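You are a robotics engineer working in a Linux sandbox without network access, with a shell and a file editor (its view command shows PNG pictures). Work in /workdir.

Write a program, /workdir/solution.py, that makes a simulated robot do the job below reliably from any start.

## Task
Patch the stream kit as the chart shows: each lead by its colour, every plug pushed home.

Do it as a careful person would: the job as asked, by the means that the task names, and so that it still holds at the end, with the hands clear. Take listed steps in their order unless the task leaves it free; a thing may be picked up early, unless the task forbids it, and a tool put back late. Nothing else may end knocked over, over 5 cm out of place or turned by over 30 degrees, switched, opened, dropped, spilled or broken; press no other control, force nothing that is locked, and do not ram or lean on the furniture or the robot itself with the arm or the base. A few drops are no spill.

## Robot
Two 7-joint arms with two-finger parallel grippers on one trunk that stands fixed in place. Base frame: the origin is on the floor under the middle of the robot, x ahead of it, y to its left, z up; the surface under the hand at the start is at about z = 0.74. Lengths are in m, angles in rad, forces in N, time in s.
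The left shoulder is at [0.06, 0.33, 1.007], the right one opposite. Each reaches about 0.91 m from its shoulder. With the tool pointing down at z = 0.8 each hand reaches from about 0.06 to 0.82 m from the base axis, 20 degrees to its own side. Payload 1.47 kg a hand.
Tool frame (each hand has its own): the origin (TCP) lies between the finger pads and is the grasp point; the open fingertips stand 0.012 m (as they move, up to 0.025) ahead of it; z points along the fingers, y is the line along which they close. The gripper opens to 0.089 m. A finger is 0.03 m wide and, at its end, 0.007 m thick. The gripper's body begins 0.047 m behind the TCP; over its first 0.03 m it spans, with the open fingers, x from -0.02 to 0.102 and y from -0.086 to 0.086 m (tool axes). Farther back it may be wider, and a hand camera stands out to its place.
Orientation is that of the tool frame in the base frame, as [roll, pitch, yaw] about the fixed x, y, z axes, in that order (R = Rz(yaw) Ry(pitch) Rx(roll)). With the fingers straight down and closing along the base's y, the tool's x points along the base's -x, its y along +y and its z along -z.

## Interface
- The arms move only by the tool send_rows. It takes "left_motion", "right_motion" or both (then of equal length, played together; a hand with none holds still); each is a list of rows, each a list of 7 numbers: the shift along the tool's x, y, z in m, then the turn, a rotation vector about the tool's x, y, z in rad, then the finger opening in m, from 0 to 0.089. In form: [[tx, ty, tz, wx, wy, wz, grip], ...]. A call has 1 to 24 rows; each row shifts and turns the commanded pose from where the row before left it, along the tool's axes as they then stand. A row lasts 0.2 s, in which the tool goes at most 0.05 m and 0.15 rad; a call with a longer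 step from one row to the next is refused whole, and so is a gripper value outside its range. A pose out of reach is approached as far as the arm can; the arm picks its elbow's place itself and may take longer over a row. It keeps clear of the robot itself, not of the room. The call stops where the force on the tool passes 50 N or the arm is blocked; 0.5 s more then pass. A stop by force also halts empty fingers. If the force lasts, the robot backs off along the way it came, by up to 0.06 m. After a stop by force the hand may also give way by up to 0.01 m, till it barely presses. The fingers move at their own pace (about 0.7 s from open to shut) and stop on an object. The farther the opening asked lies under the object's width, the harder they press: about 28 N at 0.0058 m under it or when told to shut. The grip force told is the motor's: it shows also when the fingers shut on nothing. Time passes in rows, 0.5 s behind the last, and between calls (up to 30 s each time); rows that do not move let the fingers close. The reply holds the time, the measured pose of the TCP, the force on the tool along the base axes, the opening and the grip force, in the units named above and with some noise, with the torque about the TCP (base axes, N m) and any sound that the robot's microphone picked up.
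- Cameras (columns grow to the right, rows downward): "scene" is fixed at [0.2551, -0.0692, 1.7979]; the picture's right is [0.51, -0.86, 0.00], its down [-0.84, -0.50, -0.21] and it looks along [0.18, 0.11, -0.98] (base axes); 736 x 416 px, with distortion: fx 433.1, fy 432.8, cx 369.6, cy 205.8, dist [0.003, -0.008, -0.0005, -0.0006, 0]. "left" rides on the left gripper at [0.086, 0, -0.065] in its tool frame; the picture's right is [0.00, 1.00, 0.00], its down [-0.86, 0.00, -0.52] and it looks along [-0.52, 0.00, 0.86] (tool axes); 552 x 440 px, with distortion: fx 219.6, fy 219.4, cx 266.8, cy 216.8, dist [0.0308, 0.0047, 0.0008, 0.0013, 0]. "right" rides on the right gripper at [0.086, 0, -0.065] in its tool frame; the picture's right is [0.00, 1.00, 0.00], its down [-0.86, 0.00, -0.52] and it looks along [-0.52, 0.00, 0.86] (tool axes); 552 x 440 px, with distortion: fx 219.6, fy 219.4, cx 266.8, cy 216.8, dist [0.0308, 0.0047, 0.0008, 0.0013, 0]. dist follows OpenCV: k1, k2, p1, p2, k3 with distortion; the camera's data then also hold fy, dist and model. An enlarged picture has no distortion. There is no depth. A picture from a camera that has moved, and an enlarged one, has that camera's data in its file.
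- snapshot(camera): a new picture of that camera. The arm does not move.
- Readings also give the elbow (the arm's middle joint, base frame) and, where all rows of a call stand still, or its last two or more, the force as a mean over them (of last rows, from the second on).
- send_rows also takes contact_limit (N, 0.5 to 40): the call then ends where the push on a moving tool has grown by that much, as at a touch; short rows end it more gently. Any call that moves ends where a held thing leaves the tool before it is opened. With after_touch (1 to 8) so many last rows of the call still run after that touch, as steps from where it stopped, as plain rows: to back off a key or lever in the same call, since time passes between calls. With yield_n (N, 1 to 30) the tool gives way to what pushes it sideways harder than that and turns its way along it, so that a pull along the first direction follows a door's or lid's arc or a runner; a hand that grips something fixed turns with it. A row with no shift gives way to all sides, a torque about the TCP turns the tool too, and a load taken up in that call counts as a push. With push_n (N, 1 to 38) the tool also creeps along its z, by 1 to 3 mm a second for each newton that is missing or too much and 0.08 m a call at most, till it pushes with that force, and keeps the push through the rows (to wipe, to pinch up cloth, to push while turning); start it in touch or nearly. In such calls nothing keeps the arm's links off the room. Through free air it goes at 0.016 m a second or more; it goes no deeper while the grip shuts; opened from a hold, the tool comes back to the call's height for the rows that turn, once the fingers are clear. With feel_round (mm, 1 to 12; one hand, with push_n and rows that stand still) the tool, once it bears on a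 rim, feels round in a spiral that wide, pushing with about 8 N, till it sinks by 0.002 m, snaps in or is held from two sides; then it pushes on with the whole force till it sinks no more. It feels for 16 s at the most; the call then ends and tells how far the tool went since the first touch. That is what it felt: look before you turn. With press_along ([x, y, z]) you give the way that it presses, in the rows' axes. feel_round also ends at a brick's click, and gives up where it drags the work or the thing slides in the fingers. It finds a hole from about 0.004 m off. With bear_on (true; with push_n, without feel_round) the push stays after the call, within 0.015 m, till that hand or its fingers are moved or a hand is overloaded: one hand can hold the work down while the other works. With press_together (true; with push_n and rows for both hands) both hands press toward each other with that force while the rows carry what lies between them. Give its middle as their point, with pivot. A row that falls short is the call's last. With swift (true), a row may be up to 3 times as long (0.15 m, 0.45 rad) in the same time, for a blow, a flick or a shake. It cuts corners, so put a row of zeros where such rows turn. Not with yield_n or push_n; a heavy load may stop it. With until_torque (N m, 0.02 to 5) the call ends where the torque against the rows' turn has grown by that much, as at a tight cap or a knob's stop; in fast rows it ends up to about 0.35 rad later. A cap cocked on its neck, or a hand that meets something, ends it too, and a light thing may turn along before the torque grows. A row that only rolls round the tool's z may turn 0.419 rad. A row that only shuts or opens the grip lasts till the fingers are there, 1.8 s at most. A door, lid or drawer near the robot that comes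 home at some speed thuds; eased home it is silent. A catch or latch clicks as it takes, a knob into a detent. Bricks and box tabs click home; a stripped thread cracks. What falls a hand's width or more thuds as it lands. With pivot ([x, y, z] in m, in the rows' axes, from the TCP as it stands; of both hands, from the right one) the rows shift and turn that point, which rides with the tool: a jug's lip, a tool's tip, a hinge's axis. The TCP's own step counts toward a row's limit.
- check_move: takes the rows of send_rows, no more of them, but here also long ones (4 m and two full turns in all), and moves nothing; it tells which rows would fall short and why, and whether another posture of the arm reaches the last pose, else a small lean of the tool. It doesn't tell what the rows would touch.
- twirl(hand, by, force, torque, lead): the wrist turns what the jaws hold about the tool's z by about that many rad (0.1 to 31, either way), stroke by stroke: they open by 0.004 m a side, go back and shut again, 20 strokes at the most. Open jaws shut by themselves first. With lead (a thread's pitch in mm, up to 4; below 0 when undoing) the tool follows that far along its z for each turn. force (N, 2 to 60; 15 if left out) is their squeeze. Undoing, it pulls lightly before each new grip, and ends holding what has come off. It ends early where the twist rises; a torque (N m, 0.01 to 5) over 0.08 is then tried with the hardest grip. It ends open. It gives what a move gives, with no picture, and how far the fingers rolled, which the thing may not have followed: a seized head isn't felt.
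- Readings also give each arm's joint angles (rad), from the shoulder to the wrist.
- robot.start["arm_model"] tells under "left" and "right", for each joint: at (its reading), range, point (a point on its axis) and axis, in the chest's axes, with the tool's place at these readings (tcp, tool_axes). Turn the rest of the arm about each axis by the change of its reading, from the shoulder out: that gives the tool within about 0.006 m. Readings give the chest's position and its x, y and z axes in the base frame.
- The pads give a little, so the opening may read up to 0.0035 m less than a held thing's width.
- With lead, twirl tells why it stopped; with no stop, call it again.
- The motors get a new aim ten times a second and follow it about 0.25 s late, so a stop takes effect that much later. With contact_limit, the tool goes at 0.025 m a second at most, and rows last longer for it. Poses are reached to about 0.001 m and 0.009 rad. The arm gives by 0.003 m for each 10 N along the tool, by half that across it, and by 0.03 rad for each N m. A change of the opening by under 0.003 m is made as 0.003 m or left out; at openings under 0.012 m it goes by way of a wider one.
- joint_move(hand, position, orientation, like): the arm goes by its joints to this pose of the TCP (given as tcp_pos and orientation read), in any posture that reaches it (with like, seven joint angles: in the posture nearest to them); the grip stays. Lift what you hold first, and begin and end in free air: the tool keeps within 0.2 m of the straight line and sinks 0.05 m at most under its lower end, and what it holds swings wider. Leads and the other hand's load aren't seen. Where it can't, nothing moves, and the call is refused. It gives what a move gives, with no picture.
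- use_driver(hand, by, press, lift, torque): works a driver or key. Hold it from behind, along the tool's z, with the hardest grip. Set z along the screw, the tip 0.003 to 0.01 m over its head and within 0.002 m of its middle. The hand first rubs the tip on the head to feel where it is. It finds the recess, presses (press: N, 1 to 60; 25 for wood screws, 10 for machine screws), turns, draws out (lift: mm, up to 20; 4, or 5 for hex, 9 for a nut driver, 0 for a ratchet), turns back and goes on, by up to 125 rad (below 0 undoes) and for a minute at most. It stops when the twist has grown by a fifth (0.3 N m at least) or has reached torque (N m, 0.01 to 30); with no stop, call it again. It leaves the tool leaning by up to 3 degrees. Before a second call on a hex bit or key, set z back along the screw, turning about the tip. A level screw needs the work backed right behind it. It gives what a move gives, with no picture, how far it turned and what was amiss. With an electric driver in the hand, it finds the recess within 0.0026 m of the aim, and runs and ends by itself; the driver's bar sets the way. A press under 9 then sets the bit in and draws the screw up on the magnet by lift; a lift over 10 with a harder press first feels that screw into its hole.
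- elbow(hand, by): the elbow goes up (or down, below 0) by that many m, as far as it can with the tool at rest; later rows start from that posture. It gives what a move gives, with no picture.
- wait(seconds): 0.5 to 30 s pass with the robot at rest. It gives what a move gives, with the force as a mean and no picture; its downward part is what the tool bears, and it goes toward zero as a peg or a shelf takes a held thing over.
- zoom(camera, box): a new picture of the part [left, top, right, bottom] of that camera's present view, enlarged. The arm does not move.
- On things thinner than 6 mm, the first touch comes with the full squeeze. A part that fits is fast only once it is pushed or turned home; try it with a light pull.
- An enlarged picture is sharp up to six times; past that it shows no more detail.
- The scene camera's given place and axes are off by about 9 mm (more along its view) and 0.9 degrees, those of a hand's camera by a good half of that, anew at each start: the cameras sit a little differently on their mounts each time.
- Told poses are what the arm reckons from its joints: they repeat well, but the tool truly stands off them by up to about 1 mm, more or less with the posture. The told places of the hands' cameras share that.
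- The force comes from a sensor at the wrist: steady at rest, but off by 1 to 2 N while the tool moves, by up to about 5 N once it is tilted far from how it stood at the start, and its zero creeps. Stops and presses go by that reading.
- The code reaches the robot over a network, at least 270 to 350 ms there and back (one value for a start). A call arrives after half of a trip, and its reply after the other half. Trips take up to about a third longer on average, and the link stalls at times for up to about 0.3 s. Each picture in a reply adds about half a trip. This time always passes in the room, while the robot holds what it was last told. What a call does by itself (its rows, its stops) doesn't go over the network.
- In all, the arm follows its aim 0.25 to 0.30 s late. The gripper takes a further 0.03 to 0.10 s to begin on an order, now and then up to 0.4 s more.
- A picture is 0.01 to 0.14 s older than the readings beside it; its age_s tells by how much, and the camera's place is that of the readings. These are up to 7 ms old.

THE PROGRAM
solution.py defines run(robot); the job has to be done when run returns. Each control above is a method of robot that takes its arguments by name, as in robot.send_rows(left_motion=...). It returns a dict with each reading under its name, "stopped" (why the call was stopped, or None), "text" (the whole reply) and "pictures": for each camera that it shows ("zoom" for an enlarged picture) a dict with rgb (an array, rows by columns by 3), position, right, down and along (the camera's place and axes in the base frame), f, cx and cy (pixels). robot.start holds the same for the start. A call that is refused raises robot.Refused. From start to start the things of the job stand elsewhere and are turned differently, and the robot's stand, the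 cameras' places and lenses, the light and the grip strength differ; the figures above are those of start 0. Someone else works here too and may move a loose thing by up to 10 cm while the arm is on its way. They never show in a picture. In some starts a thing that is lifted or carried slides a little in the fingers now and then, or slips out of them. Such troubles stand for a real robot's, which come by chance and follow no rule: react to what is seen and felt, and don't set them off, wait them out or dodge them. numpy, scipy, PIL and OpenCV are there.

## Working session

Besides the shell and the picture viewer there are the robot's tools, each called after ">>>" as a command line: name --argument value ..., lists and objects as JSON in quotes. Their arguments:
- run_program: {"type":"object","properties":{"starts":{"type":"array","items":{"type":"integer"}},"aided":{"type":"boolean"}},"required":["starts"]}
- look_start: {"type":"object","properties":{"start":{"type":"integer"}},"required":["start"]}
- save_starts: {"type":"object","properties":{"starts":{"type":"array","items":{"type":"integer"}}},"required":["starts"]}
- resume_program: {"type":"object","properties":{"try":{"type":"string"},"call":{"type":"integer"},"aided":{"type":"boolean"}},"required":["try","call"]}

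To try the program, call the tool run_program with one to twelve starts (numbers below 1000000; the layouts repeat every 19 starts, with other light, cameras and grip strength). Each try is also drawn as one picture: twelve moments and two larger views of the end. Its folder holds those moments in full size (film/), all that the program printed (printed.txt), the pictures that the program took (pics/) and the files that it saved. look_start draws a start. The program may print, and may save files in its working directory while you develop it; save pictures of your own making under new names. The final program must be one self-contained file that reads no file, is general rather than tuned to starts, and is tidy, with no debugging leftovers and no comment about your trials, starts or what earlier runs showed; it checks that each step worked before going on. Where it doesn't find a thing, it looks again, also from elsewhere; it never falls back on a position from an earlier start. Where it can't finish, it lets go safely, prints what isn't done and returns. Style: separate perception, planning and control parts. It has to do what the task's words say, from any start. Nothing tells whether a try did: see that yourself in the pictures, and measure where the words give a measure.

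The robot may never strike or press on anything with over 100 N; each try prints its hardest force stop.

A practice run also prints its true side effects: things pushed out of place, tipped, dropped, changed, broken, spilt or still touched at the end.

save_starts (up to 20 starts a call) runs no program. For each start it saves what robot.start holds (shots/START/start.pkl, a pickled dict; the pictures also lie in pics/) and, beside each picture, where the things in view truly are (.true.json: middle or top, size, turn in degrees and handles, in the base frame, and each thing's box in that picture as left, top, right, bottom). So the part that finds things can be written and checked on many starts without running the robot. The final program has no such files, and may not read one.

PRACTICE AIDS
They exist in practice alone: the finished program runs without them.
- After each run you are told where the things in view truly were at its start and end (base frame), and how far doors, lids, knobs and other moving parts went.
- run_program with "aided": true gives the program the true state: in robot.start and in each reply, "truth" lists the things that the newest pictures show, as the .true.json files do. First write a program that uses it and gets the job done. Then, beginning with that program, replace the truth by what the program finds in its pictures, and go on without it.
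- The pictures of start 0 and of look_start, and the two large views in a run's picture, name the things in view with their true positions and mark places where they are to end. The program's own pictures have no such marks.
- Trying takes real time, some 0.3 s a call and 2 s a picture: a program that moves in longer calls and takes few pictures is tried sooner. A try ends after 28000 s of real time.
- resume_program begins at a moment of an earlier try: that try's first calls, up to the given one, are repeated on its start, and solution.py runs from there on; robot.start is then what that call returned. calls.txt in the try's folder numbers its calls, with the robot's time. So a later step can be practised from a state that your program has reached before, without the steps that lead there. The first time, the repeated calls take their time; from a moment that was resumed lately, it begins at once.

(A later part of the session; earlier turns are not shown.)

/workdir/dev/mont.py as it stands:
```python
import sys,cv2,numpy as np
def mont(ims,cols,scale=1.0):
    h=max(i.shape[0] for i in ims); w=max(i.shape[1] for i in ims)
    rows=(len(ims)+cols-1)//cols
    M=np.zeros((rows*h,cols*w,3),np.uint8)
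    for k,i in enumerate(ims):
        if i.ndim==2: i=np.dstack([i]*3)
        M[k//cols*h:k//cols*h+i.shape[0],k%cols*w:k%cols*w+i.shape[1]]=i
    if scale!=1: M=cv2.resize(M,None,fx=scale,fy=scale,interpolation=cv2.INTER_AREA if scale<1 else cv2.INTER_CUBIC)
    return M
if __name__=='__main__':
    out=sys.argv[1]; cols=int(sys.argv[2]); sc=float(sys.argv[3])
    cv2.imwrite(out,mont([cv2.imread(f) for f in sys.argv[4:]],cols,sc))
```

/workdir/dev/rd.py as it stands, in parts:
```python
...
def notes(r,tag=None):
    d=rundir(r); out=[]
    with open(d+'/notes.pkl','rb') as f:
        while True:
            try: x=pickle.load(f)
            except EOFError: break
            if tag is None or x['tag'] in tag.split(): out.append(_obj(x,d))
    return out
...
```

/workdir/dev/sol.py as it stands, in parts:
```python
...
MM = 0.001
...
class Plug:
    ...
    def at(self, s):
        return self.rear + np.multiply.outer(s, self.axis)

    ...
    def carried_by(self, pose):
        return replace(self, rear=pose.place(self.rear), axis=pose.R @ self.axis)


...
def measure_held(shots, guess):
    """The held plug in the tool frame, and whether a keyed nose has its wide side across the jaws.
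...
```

```bash
cd /workdir; cat > /tmp/t.py <<'E'
import sys; sys.path.insert(0,'/workdir/dev')
from rd import *
x=notes('22.3','held')[3]
print(x['truth'])
import json
print(open('/workdir/shots/0/pics/000_scene.true.json').read()[:2500])
E
python3 /tmp/t.py | cut -c1-3000; tail -20 runs/022_start3/printed.txt
```

```text
[{'name': 'red lead', 'centre': [0.453, 0.154, 0.743], 'corners': [[0.486, 0.255, 0.747], [0.44, 0.259, 0.747], [0.43, 0.068, 0.742], [0.461, 0.063, 0.742]], 'top_z': 0.747}, {'name': 'red plug', 'centre': [0.443, 0.292, 0.747], 'size': [0.015, 0.015, 0.07], 'yaw': 49.0, 'tilt': 90, 'foot_top_z': [0.74, 0.755]}, {'name': 'red plug', 'centre': [0.489, 0.287, 0.747], 'size': [0.015, 0.015, 0.07], 'yaw': 18.0, 'tilt': 90, 'foot_top_z': [0.74, 0.755]}, {'name': 'blue lead', 'centre': [0.494, 0.419, 0.743], 'corners': [[0.527, 0.335, 0.742], [0.489, 0.528, 0.747], [0.449, 0.507, 0.747], [0.491, 0.33, 0.742]], 'top_z': 0.747}, {'name': 'blue plug', 'centre': [0.433, 0.536, 0.747], 'size': [0.015, 0.015, 0.07], 'yaw': 43.0, 'tilt': 90, 'foot_top_z': [0.74, 0.755]}, {'name': 'blue plug', 'centre': [0.473, 0.557, 0.747], 'size': [0.015, 0.015, 0.07], 'yaw': 34.0, 'tilt': 90, 'foot_top_z': [0.74, 0.755]}, {'name': 'yellow lead', 'centre': [0.334, 0.044, 0.743], 'corners': [[0.388, 0.135, 0.747], [0.344, 0.149, 0.747], [0.293, -0.034, 0.742], [0.321, -0.048, 0.742]], 'top_z': 0.747}, {'name': 'yellow plug', 'centre': [0.354, 0.181, 0.747], 'size': [0.015, 0.015, 0.07], 'yaw': -1.0, 'tilt': 90, 'foot_top_z': [0.74, 0.755]}, {'name': 'yellow plug', 'centre': [0.398, 0.166, 0.747], 'size': [0.015, 0.015, 0.07], 'yaw': 87.0, 'tilt': 90, 'foot_top_z': [0.74, 0.755]}, {'name': 'green lead', 'centre': [0.47, -0.106, 0.743], 'corners': [[0.504, -0.005, 0.747], [0.458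, -0.001, 0.747], [0.442, -0.19, 0.742], [0.479, -0.189, 0.742]], 'top_z': 0.747}, {'name': 'green plug', 'centre': [0.461, 0.032, 0.748], 'size': [0.015, 0.015, 0.07], 'yaw': 36.0, 'tilt': 90, 'foot_top_z': [0.74, 0.755]}, {'name': 'green plug', 'centre': [0.507, 0.027, 0.748], 'size': [0.015, 0.015, 0.07], 'yaw': 128.0, 'tilt': 90, 'foot_top_z': [0.74, 0.755]}, {'name': 'purple lead', 'centre': [0.437, -0.211, 0.76], 'corners': [[0.512, -0.257, 0.746], [0.387, -0.121, 0.808], [0.352, -0.153, 0.748], [0.486, -0.28, 0.742]], 'top_z': 0.808}, {'name': 'purple plug', 'centre': [0.336, -0.135, 0.747], 'size': [0.015, 0.015, 0.053], 'yaw': 31.0, 'tilt': 90, 'foot_top_z': [0.74, 0.755]}, {'name': 'purple plug', 'centre': [0.372, -0.101, 0.808], 'size': [0.015, 0.015, 0.053], 'yaw': -10.0, 'tilt': 90, 'foot_top_z': [0.8, 0.815]}]
{"time_s": 0.0, "things": [{"name": "red lead", "centre": [0.439, 0.171, 0.745], "corners": [[0.506, 0.253, 0.747], [0.463, 0.275, 0.747], [0.386, 0.099, 0.742], [0.412, 0.084, 0.746]], "top_z": 0.748, "box": [297, 161, 352, 221]}, {"name": "red plug", "centre": [0.478, 0.304, 0.747], "size": [0.015, 0.015, 0.07], "yaw": -26.0, "tilt": 90, "foot_top_z": [0.739, 0.756], "box": [287, 150, 298, 162]}, {"name": "red plug", "centre": [0.519, 0.283, 0.747], "size": [0.015, 0.015, 0.07], "yaw": -24.0, "tilt": 90, "foot_top_z": [0.739, 0.756]}, {"name": "blue lead", "centre": [0.459, 0.162, 0.744], "corners": [[0.515, 0.09, 0.742], [0.428, 0.26, 0.749], [0.386, 0.243, 0.749], [0.487, 0.077, 0.742]], "top_z": 0.749, "box": [292, 173, 372, 195]}, {"name": "blue plug", "centre": [0.369, 0.271, 0.748], "size": [0.015, 0.015, 0.07], "yaw": -57.0, "tilt": 88, "foot_top_z": [0.739, 0.756], "box": [265, 189, 293, 195]}, {"name": "blue plug", "centre": [0.41, 0.288, 0.748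], "size": [0.015, 0.015, 0.07], "yaw": -62.0, "tilt": 87, "foot_top_z": [0.739, 0.757], "box": [279, 172, 295, 178]}, {"name": "yellow lead", "centre": [0.381, -0.182, 0.744], "corners": [[0.406, -0.081, 0.747], [0.362, -0.078, 0.747], [0.362, -0.268, 0.747], [0.392, -0.275, 0.744]], "top_z": 0.747, "box": [397, 250, 475, 306]}, {"name": "yellow plug", "centre": [0.362, -0.045, 0.747], "size": [0.015, 0.015, 0.07], "yaw": 180.0, "tilt": 90, "foot_top_z": [0.739, 0.756], "box": [372, 250, 398, 265]}, {"name": "yellow plug", "centre": [0.407, -0.048, 0.747], "size": [0.015, 0.015, 0.07], "yaw": 177.0, "tilt": 90, "foot_top_z": [0.739, 0.756], "box": [383, 234, 408, 251]}, {"name": "green lead", "centre": [0.412, -0.257, 0.744], "corners": [[0.486, -0.18, 0.747], [0.444, -0.158, 0.748], [0.351, -0.323, 0.742], [0.381, -0.338, 0.742]], "top_z": 0.748, "box": [441, 243, 496, 323]}, {"name": "green plug", "centre": [0.461, -0.13, 0.748], "size": [0.015, 0.015, 0.07], "yaw": 162.0, "tilt": 89, "foot_top_z": [0.739, 0.757], "box": [427, 228, 443, 253]}, {"name": "green plug", "centre": [0.503, -0.152, 0.747], "size": [0.015, 0.015, 0.07], "yaw": 3.0, "tilt": 90, "foot_top_z": [0.74, 0.755], "box": [443, 218, 459, 243]}, {"name": "purple lead", "centre": [0.371, -0.319, 0.745], "corners": [[0.408, -0.4, 0.743], [0.364, -0.215, 0.753], [0.338, -0.221, 0.747], [0.374, -0.407, 0.742]], "top_z": 0.753, "box": [445, 292, 524, 333]}, {"name": "purple plug", "centre": [0.336, -0.197, 0.747], "size": [0.015, 0.015, 0.053]
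MODEM NET: the arm cannot bring the plug to its socket like this
MODEM NET: the arm cannot bring the plug to its socket like this
MODEM NET: the arm cannot bring the plug to its socket like this
MODEM NET: the arm cannot bring the plug to its socket like this
MODEM NET: the arm cannot bring the plug to its socket like this
SWITCHER VIEW: no plug could be taken
SWITCHER VIEW: no plug could be taken
SWITCHER VIEW: a finger landed on something
SWITCHER VIEW: no plug could be taken
SWITCHER VIEW: the fingers did not close on the plug
SWITCHER VIEW: no plug could be taken
SWITCHER VIEW: a finger landed on something
CROWD CAM OUT: the fingers did not close on the plug
MODEM NET: the arm cannot bring the plug to its socket like this
MODEM NET: the arm cannot bring the plug to its socket like this
MODEM NET: the arm cannot bring the plug to its socket like this
MODEM NET: the arm cannot bring the plug to its socket like this
SWITCHER VIEW: a cord lies across the socket
SWITCHER VIEW: a cord lies across the socket
Not done: no plug is home in MODEM NET, SWITCHER VIEW.
```

```bash
cd /workdir; cat > dev/heldcheck.py <<'E'
import sys; sys.path.insert(0,'/workdir/dev')
from rd import *
np.set_printoptions(precision=1,suppress=True,linewidth=200,floatmode='fixed',sign=' ')
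for r in sys.argv[1:]:
  for x in notes(r,'held'):
    held=x['held']; hand=x['hand']
    ts=[t for t in x['truth'] or [] if t['name']==held.colour+' plug']
    if not ts: continue
    c=0.0165 if held.colour=='purple' else 0.025
    w=held.carried_by(hand)
    t=min(ts,key=lambda t:np.linalg.norm(np.array(t['centre'])-w.at(c)))
    fit,wide=measure_held([(x['view'],hand)],held); f=fit.carried_by(hand)
    tl=lambda p: np.degrees(np.arccos(abs(p.axis[2])))
    print(r,x['view'].n,held.colour,'true tilt',t['tilt'],'guess %.0f fit %.0f'%(tl(w),tl(f)),'true-guess',(np.array(t['centre'])-w.at(c))/MM,'true-fit',(np.array(t['centre'])-f.at(c))/MM,'sc %.2f'%fit.score,flush=True)
E
python3 dev/heldcheck.py 22.3 22.4 > /tmp/a.txt & python3 dev/heldcheck.py 22.1 22.2 > /tmp/b.txt; wait; cat /tmp/a.txt /tmp/b.txt
```

```text
22.3 60 purple true tilt 90 guess 90 fit 89 true-guess [-0.8  1.6 -0.5] true-fit [ 0.1 -0.3 -0.7] sc 0.67
22.3 83 purple true tilt 90 guess 89 fit 89 true-guess [-0.6  0.7 -0.5] true-fit [-0.4 -0.2 -0.6] sc 0.64
22.3 106 purple true tilt 90 guess 88 fit 88 true-guess [-0.2 -0.6 -0.3] true-fit [-0.7 -1.1 -0.2] sc 0.68
22.3 129 purple true tilt 90 guess 90 fit 89 true-guess [-1.1  1.1 -0.0] true-fit [-0.4 -0.4 -0.0] sc 0.66
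22.3 152 purple true tilt 90 guess 90 fit 84 true-guess [-0.0  0.2 -1.1] true-fit [-0.1 -0.1  0.5] sc 0.65
22.3 217 green true tilt 90 guess 90 fit 90 true-guess [-0.7  0.0 -0.0] true-fit [-0.7 -0.1  0.2] sc 0.71
22.3 221 green true tilt 1 guess 0 fit 0 true-guess [-0.9  0.4  0.6] true-fit [-1.0  0.1  0.4] sc 0.71
22.3 224 green true tilt 1 guess 0 fit 0 true-guess [-1.0 -0.2  0.3] true-fit [-0.6 -0.2  0.3] sc 0.68
22.3 253 purple true tilt 90 guess 89 fit 89 true-guess [-0.2  1.2 -0.1] true-fit [-0.2 -0.1  0.0] sc 0.81
22.3 256 purple true tilt 0 guess 0 fit 0 true-guess [-0.5  0.3  0.5] true-fit [-0.3  0.2  0.9] sc 0.67
22.3 259 purple true tilt 1 guess 0 fit 1 true-guess [-1.0  0.4  0.1] true-fit [-1.3  0.1  0.6] sc 0.68
22.3 263 purple true tilt 0 guess 0 fit 0 true-guess [-0.7  0.2  0.9] true-fit [-0.8  0.2  0.5] sc 0.54
22.3 268 purple true tilt 0 guess 0 fit 12 true-guess [-0.8 -5.0 -0.1] true-fit [-1.1 -3.5  0.7] sc 0.56
22.3 273 purple true tilt 9 guess 2 fit 22 true-guess [-0.6 -2.3  1.3] true-fit [-0.1  1.9 -0.3] sc 0.58
22.3 349 yellow true tilt 90 guess 90 fit 90 true-guess [ 0.5  0.6  0.0] true-fit [-1.1  0.2 -0.0] sc 0.63
22.3 353 yellow true tilt 0 guess 0 fit 1 true-guess [-1.5  0.3  0.4] true-fit [-1.0  0.1  0.7] sc 0.63
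22.3 356 yellow true tilt 1 guess 0 fit 0 true-guess [-1.5 -0.8 -0.3] true-fit [-0.9 -1.0 -0.0] sc 0.61
22.3 518 yellow true tilt 93 guess 89 fit 89 true-guess [ 0.1  0.9  1.7] true-fit [-0.3  0.0  1.3] sc 0.61
22.3 521 yellow true tilt 2 guess 0 fit 12 true-guess [-0.5  0.9 -0.1] true-fit [-0.4 -3.3  0.3] sc 0.56
22.3 524 yellow true tilt 2 guess 0 fit 9 true-guess [-0.4  1.2  0.1] true-fit [-0.2 -1.9  0.5] sc 0.54
22.3 528 yellow true tilt 6 guess 0 fit 0 true-guess [-0.9 -1.4  0.7] true-fit [-0.9 -1.4  1.0] sc 0.63
22.3 533 yellow true tilt 5 guess 0 fit 0 true-guess [-0.3 -3.2  0.1] true-fit [-0.1 -3.3  0.9] sc 0.68
22.3 538 yellow true tilt 18 guess 1 fit 19 true-guess [-0.5 -8.6  1.6] true-fit [-0.9  0.8  0.0] sc 0.56
22.3 568 blue true tilt 90 guess 90 fit 90 true-guess [ 0.1  1.1  0.4] true-fit [-0.3  0.1  0.4] sc 0.66
22.3 572 blue true tilt 1 guess 0 fit 0 true-guess [-0.9  0.5 -0.3] true-fit [-0.8  0.2  0.1] sc 0.57
22.3 575 blue true tilt 1 guess 0 fit 0 true-guess [-0.5  0.6 -0.2] true-fit [-0.5  0.4  0.5] sc 0.59
22.3 606 red true tilt 90 guess 90 fit 90 true-guess [ 0.1  1.6  0.7] true-fit [-1.0  0.5  0.4] sc 0.68
22.3 609 red true tilt 1 guess 0 fit 1 true-guess [-0.3  0.2 -0.2] true-fit [  0.1   0.1  10.3] sc 0.43
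22.3 612 red true tilt 1 guess 0 fit 0 true-guess [-0.7 -0.0 -0.2] true-fit [-0.2 -0.1  0.2] sc 0.61
22.3 720 blue true tilt 90 guess 90 fit 90 true-guess [ 0.7  0.9  0.3] true-fit [-0.5  0.5  0.3] sc 0.65
22.3 723 blue true tilt 1 guess 0 fit 0 true-guess [-1.6 -0.0  0.5] true-fit [-1.1  0.1  1.2] sc 0.62
22.3 726 blue true tilt 1 guess 0 fit 0 true-guess [-1.6 -0.1  0.1] true-fit [-1.2 -0.3  0.9] sc 0.61
22.3 757 red true tilt 82 guess 83 fit 83 true-guess [ 0.2  0.3 -0.2] true-fit [-1.0 -0.0 -0.3] sc 0.59
22.3 761 red true tilt 1 guess 0 fit 0 true-guess [-1.0  0.4 -0.0] true-fit [-1.5  0.6  1.2] sc 0.62
22.3 764 red true tilt 1 guess 0 fit 1 true-guess [-0.4 -0.3  0.1] true-fit [-0.7 -0.2  1.0] sc 0.63
22.3 822 purple true tilt 90 guess 89 fit 89 true-guess [-0.5  0.2  0.2] true-fit [-0.3 -0.4  0.1] sc 0.76
22.3 889 purple true tilt 90 guess 88 fit 88 true-guess [ 0.5 -0.7 -0.6] true-fit [-0.4 -0.6 -0.5] sc 0.81
22.3 932 purple true tilt 90 guess 87 fit 87 true-guess [ 0.3 -0.1 -0.2] true-fit [-0.4  0.0  0.1] sc 0.67
22.3 955 purple true tilt 90 guess 89 fit 89 true-guess [ 0.3  0.5 -0.4] true-fit [ 0.0  0.2 -0.4] sc 0.67
22.3 1037 green true tilt 90 guess 90 fit 90 true-guess [-0.5  2.8 -0.6] true-fit [-0.1 -0.0 -0.4] sc 0.59
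22.3 1041 green true tilt 0 guess 0 fit 0 true-guess [-0.4 -0.7  0.5] true-fit [-0.4 -0.3  0.6] sc 0.62
22.3 1044 green true tilt 0 guess 0 fit 0 true-guess [-0.5 -0.8  0.4] true-fit [-0.7 -0.7  0.6] sc 0.66
22.3 1087 green true tilt 90 guess 89 fit 89 true-guess [-0.4  0.1  0.2] true-fit [-0.1 -0.3  0.5] sc 0.68
22.3 1091 green true tilt 0 guess 0 fit 0 true-guess [-0.2  0.2  0.8] true-fit [-0.4 -0.0  1.0] sc 0.69
22.3 1094 green true tilt 0 guess 0 fit 0 true-guess [ 0.1  0.3  0.7] true-fit [ 0.1  0.2  0.6] sc 0.65
22.4 53 purple true tilt 90 guess 87 fit 87 true-guess [ 0.6 -0.0  1.7] true-fit [ 0.1 -0.3  3.0] sc 0.66
22.4 75 purple true tilt 90 guess 89 fit 89 true-guess [ 0.4 -0.4  1.6] true-fit [ 0.4 -0.4  1.4] sc 0.67
22.4 79 purple true tilt 1 guess 0 fit 1 true-guess [ 0.6 -0.3  3.0] true-fit [ 0.5 -0.1  2.9] sc 0.63
22.4 82 purple true tilt 0 guess 0 fit 1 true-guess [ 0.4 -0.1  2.4] true-fit [ 0.3  0.2  2.1] sc 0.67
22.4 86 purple true tilt 0 guess 0 fit 1 true-guess [ 0.7  0.7  2.9] true-fit [ 0.9  0.7  2.8] sc 0.65
22.4 112 green true tilt 90 guess 90 fit 90 true-guess [ 0.6  0.4  2.3] true-fit [ 0.1 -0.2  2.4] sc 0.76
22.4 116 green true tilt 1 guess 0 fit 0 true-guess [ 0.2  1.9  3.3] true-fit [-0.2  1.6  3.1] sc 0.73
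22.4 119 green true tilt 1 guess 0 fit 0 true-guess [-0.5  2.1  3.2] true-fit [-0.8  2.0  3.0] sc 0.73
22.4 149 purple true tilt 90 guess 90 fit 90 true-guess [ 0.0 -0.1  2.6] true-fit [-0.4 -0.2  2.4] sc 0.64
22.4 153 purple true tilt 1 guess 0 fit 1 true-guess [-1.5  0.9  2.2] true-fit [-1.2  0.5  1.9] sc 0.66
22.4 156 purple true tilt 1 guess 0 fit 1 true-guess [-1.4  0.5  1.7] true-fit [-1.1  0.2  1.5] sc 0.60
22.4 160 purple true tilt 0 guess 0 fit 0 true-guess [-1.1  0.4  1.5] true-fit [-0.8  0.7  1.7] sc 0.47
22.4 165 purple true tilt 0 guess 1 fit 6 true-guess [ 4.3  1.5 -0.2] true-fit [-1.2  1.4  0.5] sc 0.58
22.4 170 purple true tilt 3 guess 2 fit 10 true-guess [-1.7  0.6  1.3] true-fit [-4.1  0.1 -0.1] sc 0.57
22.4 198 yellow true tilt 90 guess 89 fit 90 true-guess [ 0.0  0.2  2.5] true-fit [-0.4  0.3  2.7] sc 0.66
22.4 202 yellow true tilt 0 guess 0 fit 0 true-guess [-0.5  1.7  2.5] true-fit [-0.7  1.7  2.6] sc 0.61
22.4 205 yellow true tilt 0 guess 0 fit 0 true-guess [-0.3  1.6  2.5] true-fit [-0.4  1.5  2.6] sc 0.61
22.4 253 green true tilt 90 guess 89 fit 89 true-guess [ 0.4  0.8  0.3] true-fit [ 0.3  0.5  0.5] sc 0.63
22.4 257 green true tilt 0 guess 0 fit 0 true-guess [-1.8  0.8  1.9] true-fit [-1.6  1.1  1.7] sc 0.66
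22.4 260 green true tilt 0 guess 0 fit 0 true-guess [-1.6  1.5  1.7] true-fit [-1.6  1.8  1.6] sc 0.62
22.4 290 yellow true tilt 90 guess 90 fit 90 true-guess [-0.6 -0.2  2.2] true-fit [-0.7  0.1  2.4] sc 0.72
22.4 293 yellow true tilt 3 guess 0 fit 1 true-guess [-0.9  3.2  3.2] true-fit [-1.2  3.1  2.9] sc 0.62
22.4 296 yellow true tilt 3 guess 0 fit 0 true-guess [-0.2  2.6  3.7] true-fit [-0.8  2.3  2.8] sc 0.63
22.4 300 yellow true tilt 2 guess 0 fit 1 true-guess [-0.8  3.2  3.3] true-fit [-1.0  3.1  3.4] sc 0.67
22.4 335 blue true tilt 90 guess 90 fit 90 true-guess [-0.5  0.0  0.9] true-fit [-1.2  0.3  0.7] sc 0.67
22.4 339 blue true tilt 0 guess 0 fit 0 true-guess [-0.7  0.8  0.2] true-fit [-0.8  0.8  0.6] sc 0.69
22.4 342 blue true tilt 0 guess 0 fit 0 true-guess [-1.5  0.1  0.4] true-fit [-1.4  0.1  0.9] sc 0.64
22.4 395 red true tilt 90 guess 89 fit 90 true-guess [-1.0  0.7 -0.4] true-fit [-1.0 -0.0 -0.2] sc 0.68
22.4 398 red true tilt 3 guess 0 fit 0 true-guess [-0.8  1.6 -0.7] true-fit [-1.4  1.6  0.7] sc 0.56
22.4 401 red true tilt 3 guess 0 fit 1 true-guess [-0.9  1.1 -0.2] true-fit [-1.1  1.0  1.3] sc 0.59
22.4 431 blue true tilt 90 guess 90 fit 90 true-guess [ 0.4  1.1  0.1] true-fit [-1.0  0.2 -0.0] sc 0.67
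22.4 434 blue true tilt 1 guess 0 fit 0 true-guess [-1.1  0.8  0.3] true-fit [-0.7  0.9  0.7] sc 0.69
22.4 437 blue true tilt 1 guess 0 fit 0 true-guess [-1.0  0.4  0.4] true-fit [-1.1  0.7  1.2] sc 0.67
22.4 509 red true tilt 90 guess 90 fit 90 true-guess [-0.6  0.9  1.2] true-fit [-0.5  0.6  1.0] sc 0.72
22.4 513 red true tilt 1 guess 0 fit 1 true-guess [-0.3  0.8 -0.4] true-fit [-1.3  0.7  0.9] sc 0.66
22.4 516 red true tilt 1 guess 0 fit 0 true-guess [ 0.1  0.8 -0.6] true-fit [-0.7  0.6  0.9] sc 0.72
22.4 520 red true tilt 1 guess 0 fit 0 true-guess [-0.9  0.3  1.0] true-fit [-0.8  0.1  1.4] sc 0.62
22.1 54 purple true tilt 91 guess 90 fit 90 true-guess [ 0.1  1.6 -0.6] true-fit [ 0.8  0.5 -0.5] sc 0.76
22.1 77 purple true tilt 90 guess 89 fit 89 true-guess [-0.4  0.7 -1.0] true-fit [ 0.0  0.5 -0.8] sc 0.72
22.1 120 purple true tilt 90 guess 89 fit 89 true-guess [ 0.4  0.5 -0.5] true-fit [ 0.8  0.2 -0.3] sc 0.73
22.1 143 purple true tilt 90 guess 89 fit 89 true-guess [-0.3  0.9 -0.6] true-fit [ 0.3  0.5 -0.4] sc 0.83
22.1 166 purple true tilt 90 guess 89 fit 89 true-guess [-1.3  0.9 -0.1] true-fit [-0.1  0.1  0.1] sc 0.81
22.1 189 purple true tilt 90 guess 88 fit 88 true-guess [ 0.3  0.3 -1.0] true-fit [ 0.8  0.5  1.3] sc 0.69
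22.1 193 purple true tilt 3 guess 0 fit 1 true-guess [-0.2 -2.0 -0.9] true-fit [ 0.4 -1.7 -0.0] sc 0.55
22.1 196 purple true tilt 3 guess 0 fit 3 true-guess [-0.5 -1.7 -0.1] true-fit [ 0.0  1.7 -0.4] sc 0.66
22.1 200 purple true tilt 2 guess 1 fit 1 true-guess [-0.2 -0.8 -0.2] true-fit [-0.1 -0.4 -0.2] sc 0.63
22.1 205 purple true tilt 3 guess 0 fit 1 true-guess [-0.1  1.3 -1.1] true-fit [-0.2  1.2 -0.4] sc 0.65
22.1 210 purple true tilt 3 guess 2 fit 21 true-guess [-0.6  6.9 -0.8] true-fit [-0.4  2.2 -0.5] sc 0.60
22.1 215 purple true tilt 24 guess 1 fit 19 true-guess [-0.7  5.3 -4.9] true-fit [-0.6 -2.1 -0.2] sc 0.67
22.1 239 green true tilt 90 guess 90 fit 90 true-guess [ 0.4  1.6 -0.8] true-fit [ 0.8  0.3 -0.7] sc 0.72
22.1 243 green true tilt 0 guess 0 fit 1 true-guess [ 0.6  0.2  0.4] true-fit [ 0.3  0.5  0.2] sc 0.67
22.1 246 green true tilt 2 guess 0 fit 0 true-guess [ 0.0  0.8 -0.2] true-fit [-0.3  0.5  0.1] sc 0.72
22.1 278 purple true tilt 88 guess 89 fit 89 true-guess [ 0.1 -0.2 -2.4] true-fit [ 0.2 -0.0 -2.1] sc 0.78
22.1 282 purple true tilt 1 guess 0 fit 8 true-guess [-0.4 -1.3 -0.1] true-fit [-0.1 -2.9  0.8] sc 0.63
22.1 285 purple true tilt 1 guess 0 fit 0 true-guess [-0.5 -1.8 -0.4] true-fit [ 0.1 -1.6 -0.1] sc 0.68
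22.1 289 purple true tilt 1 guess 0 fit 0 true-guess [ 0.2 -1.7 -0.3] true-fit [-0.3 -1.4 -0.2] sc 0.69
22.1 294 purple true tilt 1 guess 0 fit 4 true-guess [ 0.6 -4.4 -1.0] true-fit [ 1.0 -0.4 -0.3] sc 0.61
22.1 299 purple true tilt 5 guess 1 fit 3 true-guess [ 1.0 -3.5 -0.0] true-fit [ 0.6  1.3  0.5] sc 0.55
22.1 304 purple true tilt 2 guess 1 fit 6 true-guess [ 1.7 -4.2  0.3] true-fit [ 0.8 -3.0  0.4] sc 0.51
22.1 337 yellow true tilt 90 guess 90 fit 90 true-guess [ 0.0 -1.6 -0.4] true-fit [ 0.8 -1.0 -0.3] sc 0.64
22.1 341 yellow true tilt 1 guess 0 fit 7 true-guess [ 0.7  0.0  1.0] true-fit [ 0.5 -4.0  0.2] sc 0.53
22.1 344 yellow true tilt 1 guess 0 fit 0 true-guess [ 1.0  0.0  1.5] true-fit [ 0.5 -0.2  1.0] sc 0.57
22.1 364 yellow true tilt 90 guess 89 fit 89 true-guess [-0.3 -0.5  0.5] true-fit [ 0.3 -1.1  0.7] sc 0.77
22.1 368 yellow true tilt 1 guess 0 fit 0 true-guess [ 1.3  0.4  1.3] true-fit [ 0.4 -0.0  0.8] sc 0.61
22.1 371 yellow true tilt 2 guess 0 fit 0 true-guess [ 1.5  0.2  1.4] true-fit [ 0.5 -0.1  0.9] sc 0.54
22.1 419 green true tilt 90 guess 89 fit 89 true-guess [ 0.6 -0.1 -0.5] true-fit [ 0.5  0.2 -0.4] sc 0.72
22.1 422 green true tilt 0 guess 0 fit 0 true-guess [-0.3 -0.3 -0.1] true-fit [ 0.1  0.1  0.1] sc 0.71
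22.1 425 green true tilt 0 guess 0 fit 0 true-guess [-0.1  0.2  0.3] true-fit [ 0.3  0.5  0.3] sc 0.70
22.1 455 yellow true tilt 80 guess 82 fit 82 true-guess [ 0.4 -1.7 -0.3] true-fit [ 0.4 -1.7 -0.5] sc 0.67
22.1 458 yellow true tilt 1 guess 0 fit 1 true-guess [ 0.3  0.3  1.4] true-fit [ 0.6  0.2  0.6] sc 0.58
22.1 461 yellow true tilt 1 guess 0 fit 0 true-guess [-0.5 -0.2  1.7] true-fit [ 0.1 -0.1  0.7] sc 0.59
22.1 493 blue true tilt 90 guess 89 fit 89 true-guess [ 1.0 -1.1 -0.4] true-fit [ 0.6 -1.0 -0.5] sc 0.58
22.1 497 blue true tilt 2 guess 0 fit 6 true-guess [-0.2 -0.3  1.6] true-fit [ 0.6 -2.6  0.5] sc 0.57
22.1 500 blue true tilt 2 guess 0 fit 2 true-guess [-0.4  0.3  1.1] true-fit [-0.3  0.3  0.6] sc 0.56
22.1 528 red true tilt 90 guess 90 fit 90 true-guess [-0.9 -1.5  0.9] true-fit [ 0.1 -1.6  0.6] sc 0.74
22.1 531 red true tilt 1 guess 0 fit 0 true-guess [ 1.0  0.6  0.8] true-fit [ 0.1  0.2 -0.0] sc 0.57
22.1 534 red true tilt 1 guess 0 fit 1 true-guess [ 1.0  0.5  1.5] true-fit [ 0.5  0.1  1.2] sc 0.59
22.1 581 blue true tilt 90 guess 90 fit 90 true-guess [ 0.4 -0.7  0.4] true-fit [ 0.2 -1.1  0.7] sc 0.69
22.1 585 blue true tilt 1 guess 0 fit 0 true-guess [-0.3  0.1  1.3] true-fit [ 0.6 -0.2  0.6] sc 0.54
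22.1 588 blue true tilt 1 guess 0 fit 1 true-guess [-0.3  0.3  1.5] true-fit [ 0.8 -0.0  1.1] sc 0.61
22.1 617 red true tilt 76 guess 65 fit 65 true-guess [-2.2 -0.8 -2.3] true-fit [-3.9 -4.7 -0.5] sc 0.32
22.2 53 purple true tilt 90 guess 89 fit 89 true-guess [-0.4  0.2 -2.2] true-fit [-0.9 -0.4 -2.4] sc 0.64
22.2 57 purple true tilt 1 guess 0 fit 1 true-guess [-1.0  2.3 -2.4] true-fit [-0.7  2.4 -0.4] sc 0.61
22.2 60 purple true tilt 1 guess 0 fit 0 true-guess [-1.1  3.0 -2.4] true-fit [-0.6  3.2  0.0] sc 0.58
22.2 64 purple true tilt 0 guess 0 fit 0 true-guess [-0.2  2.2 -0.2] true-fit [-0.2  2.3 -0.3] sc 0.65
22.2 69 purple true tilt 0 guess 0 fit 0 true-guess [-0.4  4.3 -1.0] true-fit [-0.3  4.5 -0.9] sc 0.70
22.2 74 purple true tilt 1 guess 1 fit 17 true-guess [ 0.1  4.9 -1.4] true-fit [-0.0  3.2 -1.0] sc 0.64
22.2 79 purple true tilt 17 guess 1 fit 9 true-guess [-0.2  7.9 -4.6] true-fit [-0.2  3.3 -2.9] sc 0.63
22.2 102 purple true tilt 90 guess 90 fit 90 true-guess [ 0.1 -1.4 -1.9] true-fit [-0.6 -1.3 -1.8] sc 0.61
22.2 124 purple true tilt 90 guess 90 fit 85 true-guess [ 0.1  0.2 -1.7] true-fit [-0.6  0.2 -2.0] sc 0.63
22.2 165 purple true tilt 90 guess 89 fit 90 true-guess [-0.4  0.7 -1.6] true-fit [-0.9 -0.2 -1.8] sc 0.61
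22.2 169 purple true tilt 1 guess 0 fit 0 true-guess [-0.7  2.4 -0.7] true-fit [-0.2  2.6 -1.0] sc 0.56
22.2 172 purple true tilt 1 guess 0 fit 0 true-guess [-0.9  2.2 -0.8] true-fit [-0.6  2.3 -0.9] sc 0.57
22.2 176 purple true tilt 1 guess 0 fit 0 true-guess [-0.4  2.5 -0.5] true-fit [-0.3  2.9 -0.2] sc 0.59
22.2 181 purple true tilt 1 guess 0 fit 0 true-guess [-0.7  1.8  0.6] true-fit [-0.5  1.9  0.2] sc 0.53
22.2 186 purple true tilt 1 guess 1 fit 4 true-guess [-0.6  6.7 -1.7] true-fit [-0.9  2.4 -1.2] sc 0.59
22.2 191 purple true tilt 4 guess 1 fit 12 true-guess [-0.4  7.1 -3.3] true-fit [-0.3  1.9 -0.8] sc 0.60
22.2 253 green true tilt 90 guess 90 fit 90 true-guess [-1.2 -1.2 -1.5] true-fit [-2.1 -1.2 -1.6] sc 0.67
22.2 257 green true tilt 0 guess 0 fit 0 true-guess [-1.0 -0.1  0.1] true-fit [-1.4 -0.5  0.1] sc 0.63
22.2 260 green true tilt 1 guess 0 fit 1 true-guess [-1.2 -0.6 -0.1] true-fit [-1.0 -0.9 -0.2] sc 0.67
22.2 445 yellow true tilt 90 guess 90 fit 90 true-guess [-1.3 -2.5 -0.2] true-fit [-2.1 -2.5 -0.4] sc 0.59
22.2 449 yellow true tilt 3 guess 0 fit 1 true-guess [-1.4  2.0  0.9] true-fit [-0.9  2.0  0.1] sc 0.46
22.2 452 yellow true tilt 3 guess 0 fit 0 true-guess [-2.1  1.5  1.0] true-fit [-1.7  1.3  0.2] sc 0.46
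22.2 456 yellow true tilt 3 guess 0 fit 0 true-guess [-0.8  1.6 -0.0] true-fit [-0.6  1.5  0.0] sc 0.49
22.2 461 yellow true tilt 1 guess 0 fit 1 true-guess [-1.4 -0.7 -1.4] true-fit [-1.5 -0.6 -0.5] sc 0.64
22.2 540 green true tilt 90 guess 90 fit 90 true-guess [-0.9 -2.0  0.7] true-fit [-1.7 -1.7  0.6] sc 0.53
22.2 543 green true tilt 4 guess 0 fit 0 true-guess [-2.0  2.5  1.0] true-fit [-1.5  2.4 -0.0] sc 0.52
22.2 546 green true tilt 4 guess 0 fit 1 true-guess [-1.9  3.1  0.8] true-fit [-1.9  2.9 -0.3] sc 0.51
22.2 550 green true tilt 3 guess 0 fit 5 true-guess [-1.2  2.5 -0.1] true-fit [-0.8 -1.1  0.0] sc 0.62
22.2 555 green true tilt 1 guess 0 fit 0 true-guess [-0.5 -2.9 -1.0] true-fit [-0.9 -2.7 -0.1] sc 0.60
22.2 583 yellow true tilt 75 guess 78 fit 78 true-guess [-0.2 -1.3 -1.5] true-fit [-0.8 -1.5 -1.8] sc 0.67
22.2 586 yellow true tilt 2 guess 0 fit 0 true-guess [-1.4 -1.8 -0.4] true-fit [-1.1 -1.8 -0.5] sc 0.60
22.2 589 yellow true tilt 2 guess 0 fit 0 true-guess [-1.7 -2.0 -0.1] true-fit [-1.3 -2.0 -0.4] sc 0.54
22.2 620 blue true tilt 90 guess 89 fit 89 true-guess [ 0.4 -0.2 -1.4] true-fit [-0.2 -0.9 -1.1] sc 0.65
22.2 624 blue true tilt 0 guess 0 fit 1 true-guess [ 0.3 -0.3  1.3] true-fit [ 0.5 -0.2 -0.0] sc 0.57
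22.2 627 blue true tilt 0 guess 0 fit 0 true-guess [-0.0  0.0  1.2] true-fit [ 0.3  0.3  0.4] sc 0.60
22.2 675 red true tilt 90 guess 89 fit 89 true-guess [ 0.4 -0.5 -1.3] true-fit [-0.1 -0.7 -1.2] sc 0.62
22.2 679 red true tilt 1 guess 0 fit 1 true-guess [ 0.5 -0.1  0.8] true-fit [ 0.1 -0.2  0.1] sc 0.66
22.2 682 red true tilt 1 guess 0 fit 0 true-guess [-0.3 -0.6 -0.1] true-fit [ 0.2 -0.6 -0.3] sc 0.71
22.2 731 blue true tilt 90 guess 89 fit 89 true-guess [ 1.1 -0.4 -0.8] true-fit [-0.2 -1.3 -0.8] sc 0.57
22.2 734 blue true tilt 0 guess 0 fit 0 true-guess [-1.1  0.1 -0.2] true-fit [ 0.2  0.1 -0.6] sc 0.48
22.2 737 blue true tilt 0 guess 0 fit 0 true-guess [-0.6  0.7  0.4] true-fit [-0.2  0.5 -0.1] sc 0.56
22.2 741 blue true tilt 1 guess 0 fit 0 true-guess [-0.4 -0.6  0.2] true-fit [-0.1 -0.7  0.0] sc 0.49
22.2 746 blue true tilt 1 guess 0 fit 2 true-guess [ 1.6 -6.0 -0.3] true-fit [ 0.4  0.8 -0.4] sc 0.48
22.2 751 blue true tilt 1 guess 1 fit 1 true-guess [ 0.6 -0.1 -0.4] true-fit [ 0.3  0.0 -0.2] sc 0.45
22.2 802 red true tilt 90 guess 89 fit 89 true-guess [-0.1 -1.2 -0.5] true-fit [ 0.1 -0.4 -0.4] sc 0.62
22.2 805 red true tilt 4 guess 0 fit 6 true-guess [ 0.0  1.4 -0.5] true-fit [-0.6  0.0 -0.6] sc 0.62
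22.2 808 red true tilt 4 guess 0 fit 1 true-guess [ 0.2  1.4 -0.3] true-fit [-0.3  1.2 -0.3] sc 0.47
22.2 812 red true tilt 4 guess 0 fit 5 true-guess [-0.3  1.1  0.1] true-fit [ 0.3  0.3 -0.3] sc 0.57
```

```bash
cd /workdir; for r in 1 2 3 4; do awk -v r=$r '/      fit/{ if($0~/fit False/){s=$0; sub(/.*fit False [0-9.]+ /,"",s); split(s,a," "); if(a[1]>f) f=a[1]} else {s=$0; sub(/.*fit True [0-9.]+ /,"",s); split(s,a," "); if(a[1]>t){t=a[1]; ts=s}} } /   held /{ if(t-f>0.05) print r,$1,$2,$3,"plain",f,"slipped",ts; f=0;t=0}' runs/022_start$r/dbg.txt; done
```

```text
1 [ 54 87.6] plain 0.76 slipped 0.84 [ 1.1 -0.4 -1.  -1.2  3.6]
1 [ 77 138.6] plain 0.72 slipped 0.77 [ 0.4 -0.2 -0.1 -0.7 -2.4]
1 [120 237.8] held plain 0.73 slipped 0.78 [ 0.3 -0.4  0.7  0.2 -4.3]
1 [189 382.2] held plain 0.67 slipped 0.77 [-0.1 -0.5 -1.4  0.3  3.8]
1 [196 406.6] held plain 0.53 slipped 0.71 [ 0.6  0.2  2.3 -0.4  4. ]
1 [200 413.1] held plain 0.63 slipped 0.7 [-0.1  0.3  2.1 -0.1 -0.6]
1 [210 437.1] held plain 0.51 slipped 0.68 [  1.   -0.2   0.1   0.1 -21.4]
1 [215 456.5] held plain 0.52 slipped 0.75 [ 5.4 -0.3 -9.   0.4 20.4]
1 [239 507.6] held plain 0.72 slipped 0.79 [ 1.  -0.5 -1.  -0.5 -2.8]
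1 [278 592.9] held plain 0.78 slipped 0.84 [ 0.4 -0.2 -1.   0.6 -0.6]
1 [294 629.8] held plain 0.55 slipped 0.69 [ 0.8 -0.6 -3.2 -0.2  3.8]
1 [299 652.6] held plain 0.51 slipped 0.63 [ 0.6 -0.2 -2.8 -0.5 -3.1]
1 [337 737.9] held plain 0.64 slipped 0.72 [-0.7 -0.7 -0.3 -0.  -1.1]
1 [344 766.6] held plain 0.51 slipped 0.58 [-1.  -0.3  2.3  0.  -1.4]
1 [371 850.1] held plain 0.56 slipped 0.63 [-0.8 -0.1  2.   0.4 -0.2]
1 [455 1004.6] held plain 0.67 slipped 0.78 [-0.1  0.2 -0.  -0.6 -2.6]
1 [461 1022.6] held plain 0.54 slipped 0.63 [-0.9 -0.4  1.6 -0.7 -2. ]
1 [493 1082.0] held plain 0.58 slipped 0.7 [-0.6  0.6  1.3 -1.1 -3.9]
1 [500 1120.7] held plain 0.54 slipped 0.6 [-1.  -0.5  1.6  0.7 -1.3]
1 [534 1190.4] held plain 0.51 slipped 0.6 [-0.7 -0.4  1.5  0.2 -0. ]
1 [581 1284.6] held plain 0.69 slipped 0.75 [ 0.2  0.6 -0.1 -0.7 -1.1]
1 [588 1305.8] held plain 0.55 slipped 0.62 [-0.6 -0.5  1.6 -0.3 -0.4]
2 [ 53 81.4] plain 0.64 slipped 0.73 [ 0.8  0.5 -0.6 -0.3  3.3]
2 [ 60 109.1] plain 0.56 slipped 0.68 [ 1.5  0.9  0.8 -0.4  3. ]
2 [ 64 115.5] plain 0.65 slipped 0.76 [-1.2  0.9  2.4 -0.3 -0.2]
2 [ 69 122.6] plain 0.7 slipped 0.75 [-0.   1.   1.  -0.3 -0.3]
2 [ 74 142.3] plain 0.53 slipped 0.72 [  0.8   0.9   2.5   0.1 -17.1]
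2 [ 79 157.9] plain 0.55 slipped 0.71 [ 1.9  0.9 -4.6 -0.2  9.9]
2 [102 215.2] held plain 0.61 slipped 0.69 [-1.   0.6  2.  -0.6 -4.8]
2 [124 263.6] held plain 0.63 slipped 0.71 [-0.3  0.6  2.7 -0.3 -5.6]
2 [165 355.0] held plain 0.61 slipped 0.71 [ 1.   0.6 -0.1 -1.3  3.2]
2 [172 382.6] held plain 0.55 slipped 0.68 [-0.8  1.   1.7 -1.3  2.6]
2 [176 388.9] held plain 0.59 slipped 0.72 [-0.6  1.2  2.4 -1.   0.6]
2 [186 416.8] held plain 0.53 slipped 0.67 [ 0.6  0.9 -2.3 -1.1 -3.1]
2 [191 435.1] held plain 0.48 slipped 0.68 [  2.7   0.9  -1.9  -0.3 -11.5]
2 [253 580.6] held plain 0.67 slipped 0.79 [-0.   0.4  1.5  1.7 -1.4]
2 [445 864.9] held plain 0.59 slipped 0.73 [-0.5  0.9  2.7 -0.6 -1.3]
2 [452 893.9] held plain 0.46 slipped 0.66 [-0.8  0.8  2.6 -0.9  2.8]
2 [456 900.1] held plain 0.49 slipped 0.7 [ 0.2  0.7  2.4 -0.9  3.5]
2 [540 1084.0] held plain 0.53 slipped 0.74 [-1.3  1.   3.2 -0.5 -1.1]
2 [546 1101.6] held plain 0.46 slipped 0.63 [-0.9  0.4  3.  -0.3  2.6]
2 [550 1107.7] held plain 0.51 slipped 0.7 [ 0.2  0.3  3.4 -0.3  5.5]
2 [583 1168.6] held plain 0.67 slipped 0.75 [-0.8  0.8  1.7 -0.8 -4.1]
2 [589 1187.3] held plain 0.56 slipped 0.65 [-0.9  0.5  2.5 -0.9 -4. ]
2 [620 1247.1] held plain 0.65 slipped 0.73 [ 0.4  0.9 -1.  -0.4 -1.6]
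2 [627 1278.3] held plain 0.5 slipped 0.55 [-1.6  0.6  2.3 -0.3 -1. ]
2 [675 1386.0] held plain 0.62 slipped 0.72 [-0.1  0.8 -0.2 -1.  -1.6]
2 [746 1551.0] held plain 0.46 slipped 0.56 [-0.1  0.5 -4.9  0.5 -1.4]
2 [802 1685.0] held plain 0.62 slipped 0.73 [-1.2  0.3  1.3 -0.6 -2.2]
2 [808 1702.5] held plain 0.48 slipped 0.62 [-0.1  0.9  0.8 -0.2  2.8]
2 [812 1708.6] held plain 0.52 slipped 0.65 [-0.3  0.4  0.6 -0.2  5.4]
3 [ 60 102.0] plain 0.67 slipped 0.73 [ 2.2  0.3 -1.  -0.9  2.2]
3 [ 83 152.7] plain 0.64 slipped 0.71 [ 1.   0.6 -1.6 -0.8  2.7]
3 [129 254.4] held plain 0.66 slipped 0.72 [ 1.9  0.3 -0.9  0.6  1.6]
3 [152 303.6] held plain 0.61 slipped 0.73 [ 0.2  0.2  0.8  0.3 -5.5]
3 [259 555.9] held plain 0.56 slipped 0.62 [ 0.4  0.3  0.2 -0.2  2.9]
3 [268 569.8] held plain 0.52 slipped 0.64 [ 0.9  0.6 -1.9 -0.1 12. ]
3 [518 1093.5] held plain 0.61 slipped 0.75 [0.2 0.5 1.9 0.2 1. ]
3 [524 1111.8] held plain 0.47 slipped 0.61 [0.7 0.7 1.6 0.2 8.5]
3 [528 1118.0] held plain 0.63 slipped 0.68 [ 0.2  0.9  1.  -0.2 -1.3]
3 [538 1147.7] held plain 0.35 slipped 0.64 [ -0.5   1.   -2.2  -1.2 -19.5]
3 [568 1205.7] held plain 0.66 slipped 0.72 [ 0.6  0.9  1.  -0.4 -1.5]
3 [720 1562.0] held plain 0.65 slipped 0.71 [-0.   1.2  1.5 -0.1 -1.5]
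3 [822 1759.1] held plain 0.76 slipped 0.83 [ 0.3  0.5 -0.4  0.   2.1]
3 [1037 2277.4] held plain 0.59 slipped 0.7 [ 2.8  0.4  0.1  1.2 -1.9]
3 [1087 2407.7] held plain 0.68 slipped 0.78 [ 0.4  0.3 -0.8 -0.1 -1.5]
4 [ 53 90.6] plain 0.62 slipped 0.74 [ 0.5  0.4 -0.9  0.3  6.2]
4 [ 75 137.4] plain 0.67 slipped 0.73 [ 0.1  0.2 -0.2 -0.8  2.2]
4 [ 82 166.7] plain 0.63 slipped 0.71 [-0.2 -0.   0.1 -0.1  2.4]
4 [149 310.9] held plain 0.64 slipped 0.73 [-0.4  0.5  2.1 -0.4 -5. ]
4 [160 337.0] held plain 0.47 slipped 0.65 [-0.6  0.5  2.6 -0.1  4.8]
4 [165 344.2] held plain 0.49 slipped 0.66 [ 0.8  0.4 -3.2  0.1 -5.1]
4 [198 416.7] held plain 0.66 slipped 0.76 [-0.1  0.4  0.1  0.2 -1.6]
4 [253 549.7] held plain 0.63 slipped 0.76 [ 0.   0.5 -1.  -0.7 -1.9]
4 [260 571.7] held plain 0.59 slipped 0.68 [-0.1  0.4 -0.6 -0.9 -1. ]
4 [290 630.5] held plain 0.72 slipped 0.78 [-0.3  0.2  0.4 -0.6 -1.3]
4 [300 654.1] held plain 0.67 slipped 0.75 [ 0.2  0.6  0.9 -0.1  3.1]
4 [335 722.1] held plain 0.67 slipped 0.73 [ 0.   1.   1.1 -0.6 -3.1]
4 [395 872.4] held plain 0.68 slipped 0.75 [ 0.6  0.3  0.3  0.6 -1.7]
4 [401 892.2] held plain 0.55 slipped 0.67 [ 1.5  0.9 -0.1  0.7  2.2]
4 [431 953.4] held plain 0.67 slipped 0.73 [ 1.   0.9  0.2  0.7 -2.8]
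4 [509 1127.7] held plain 0.72 slipped 0.77 [ 0.3  0.   0.9  0.2 -0.9]
```

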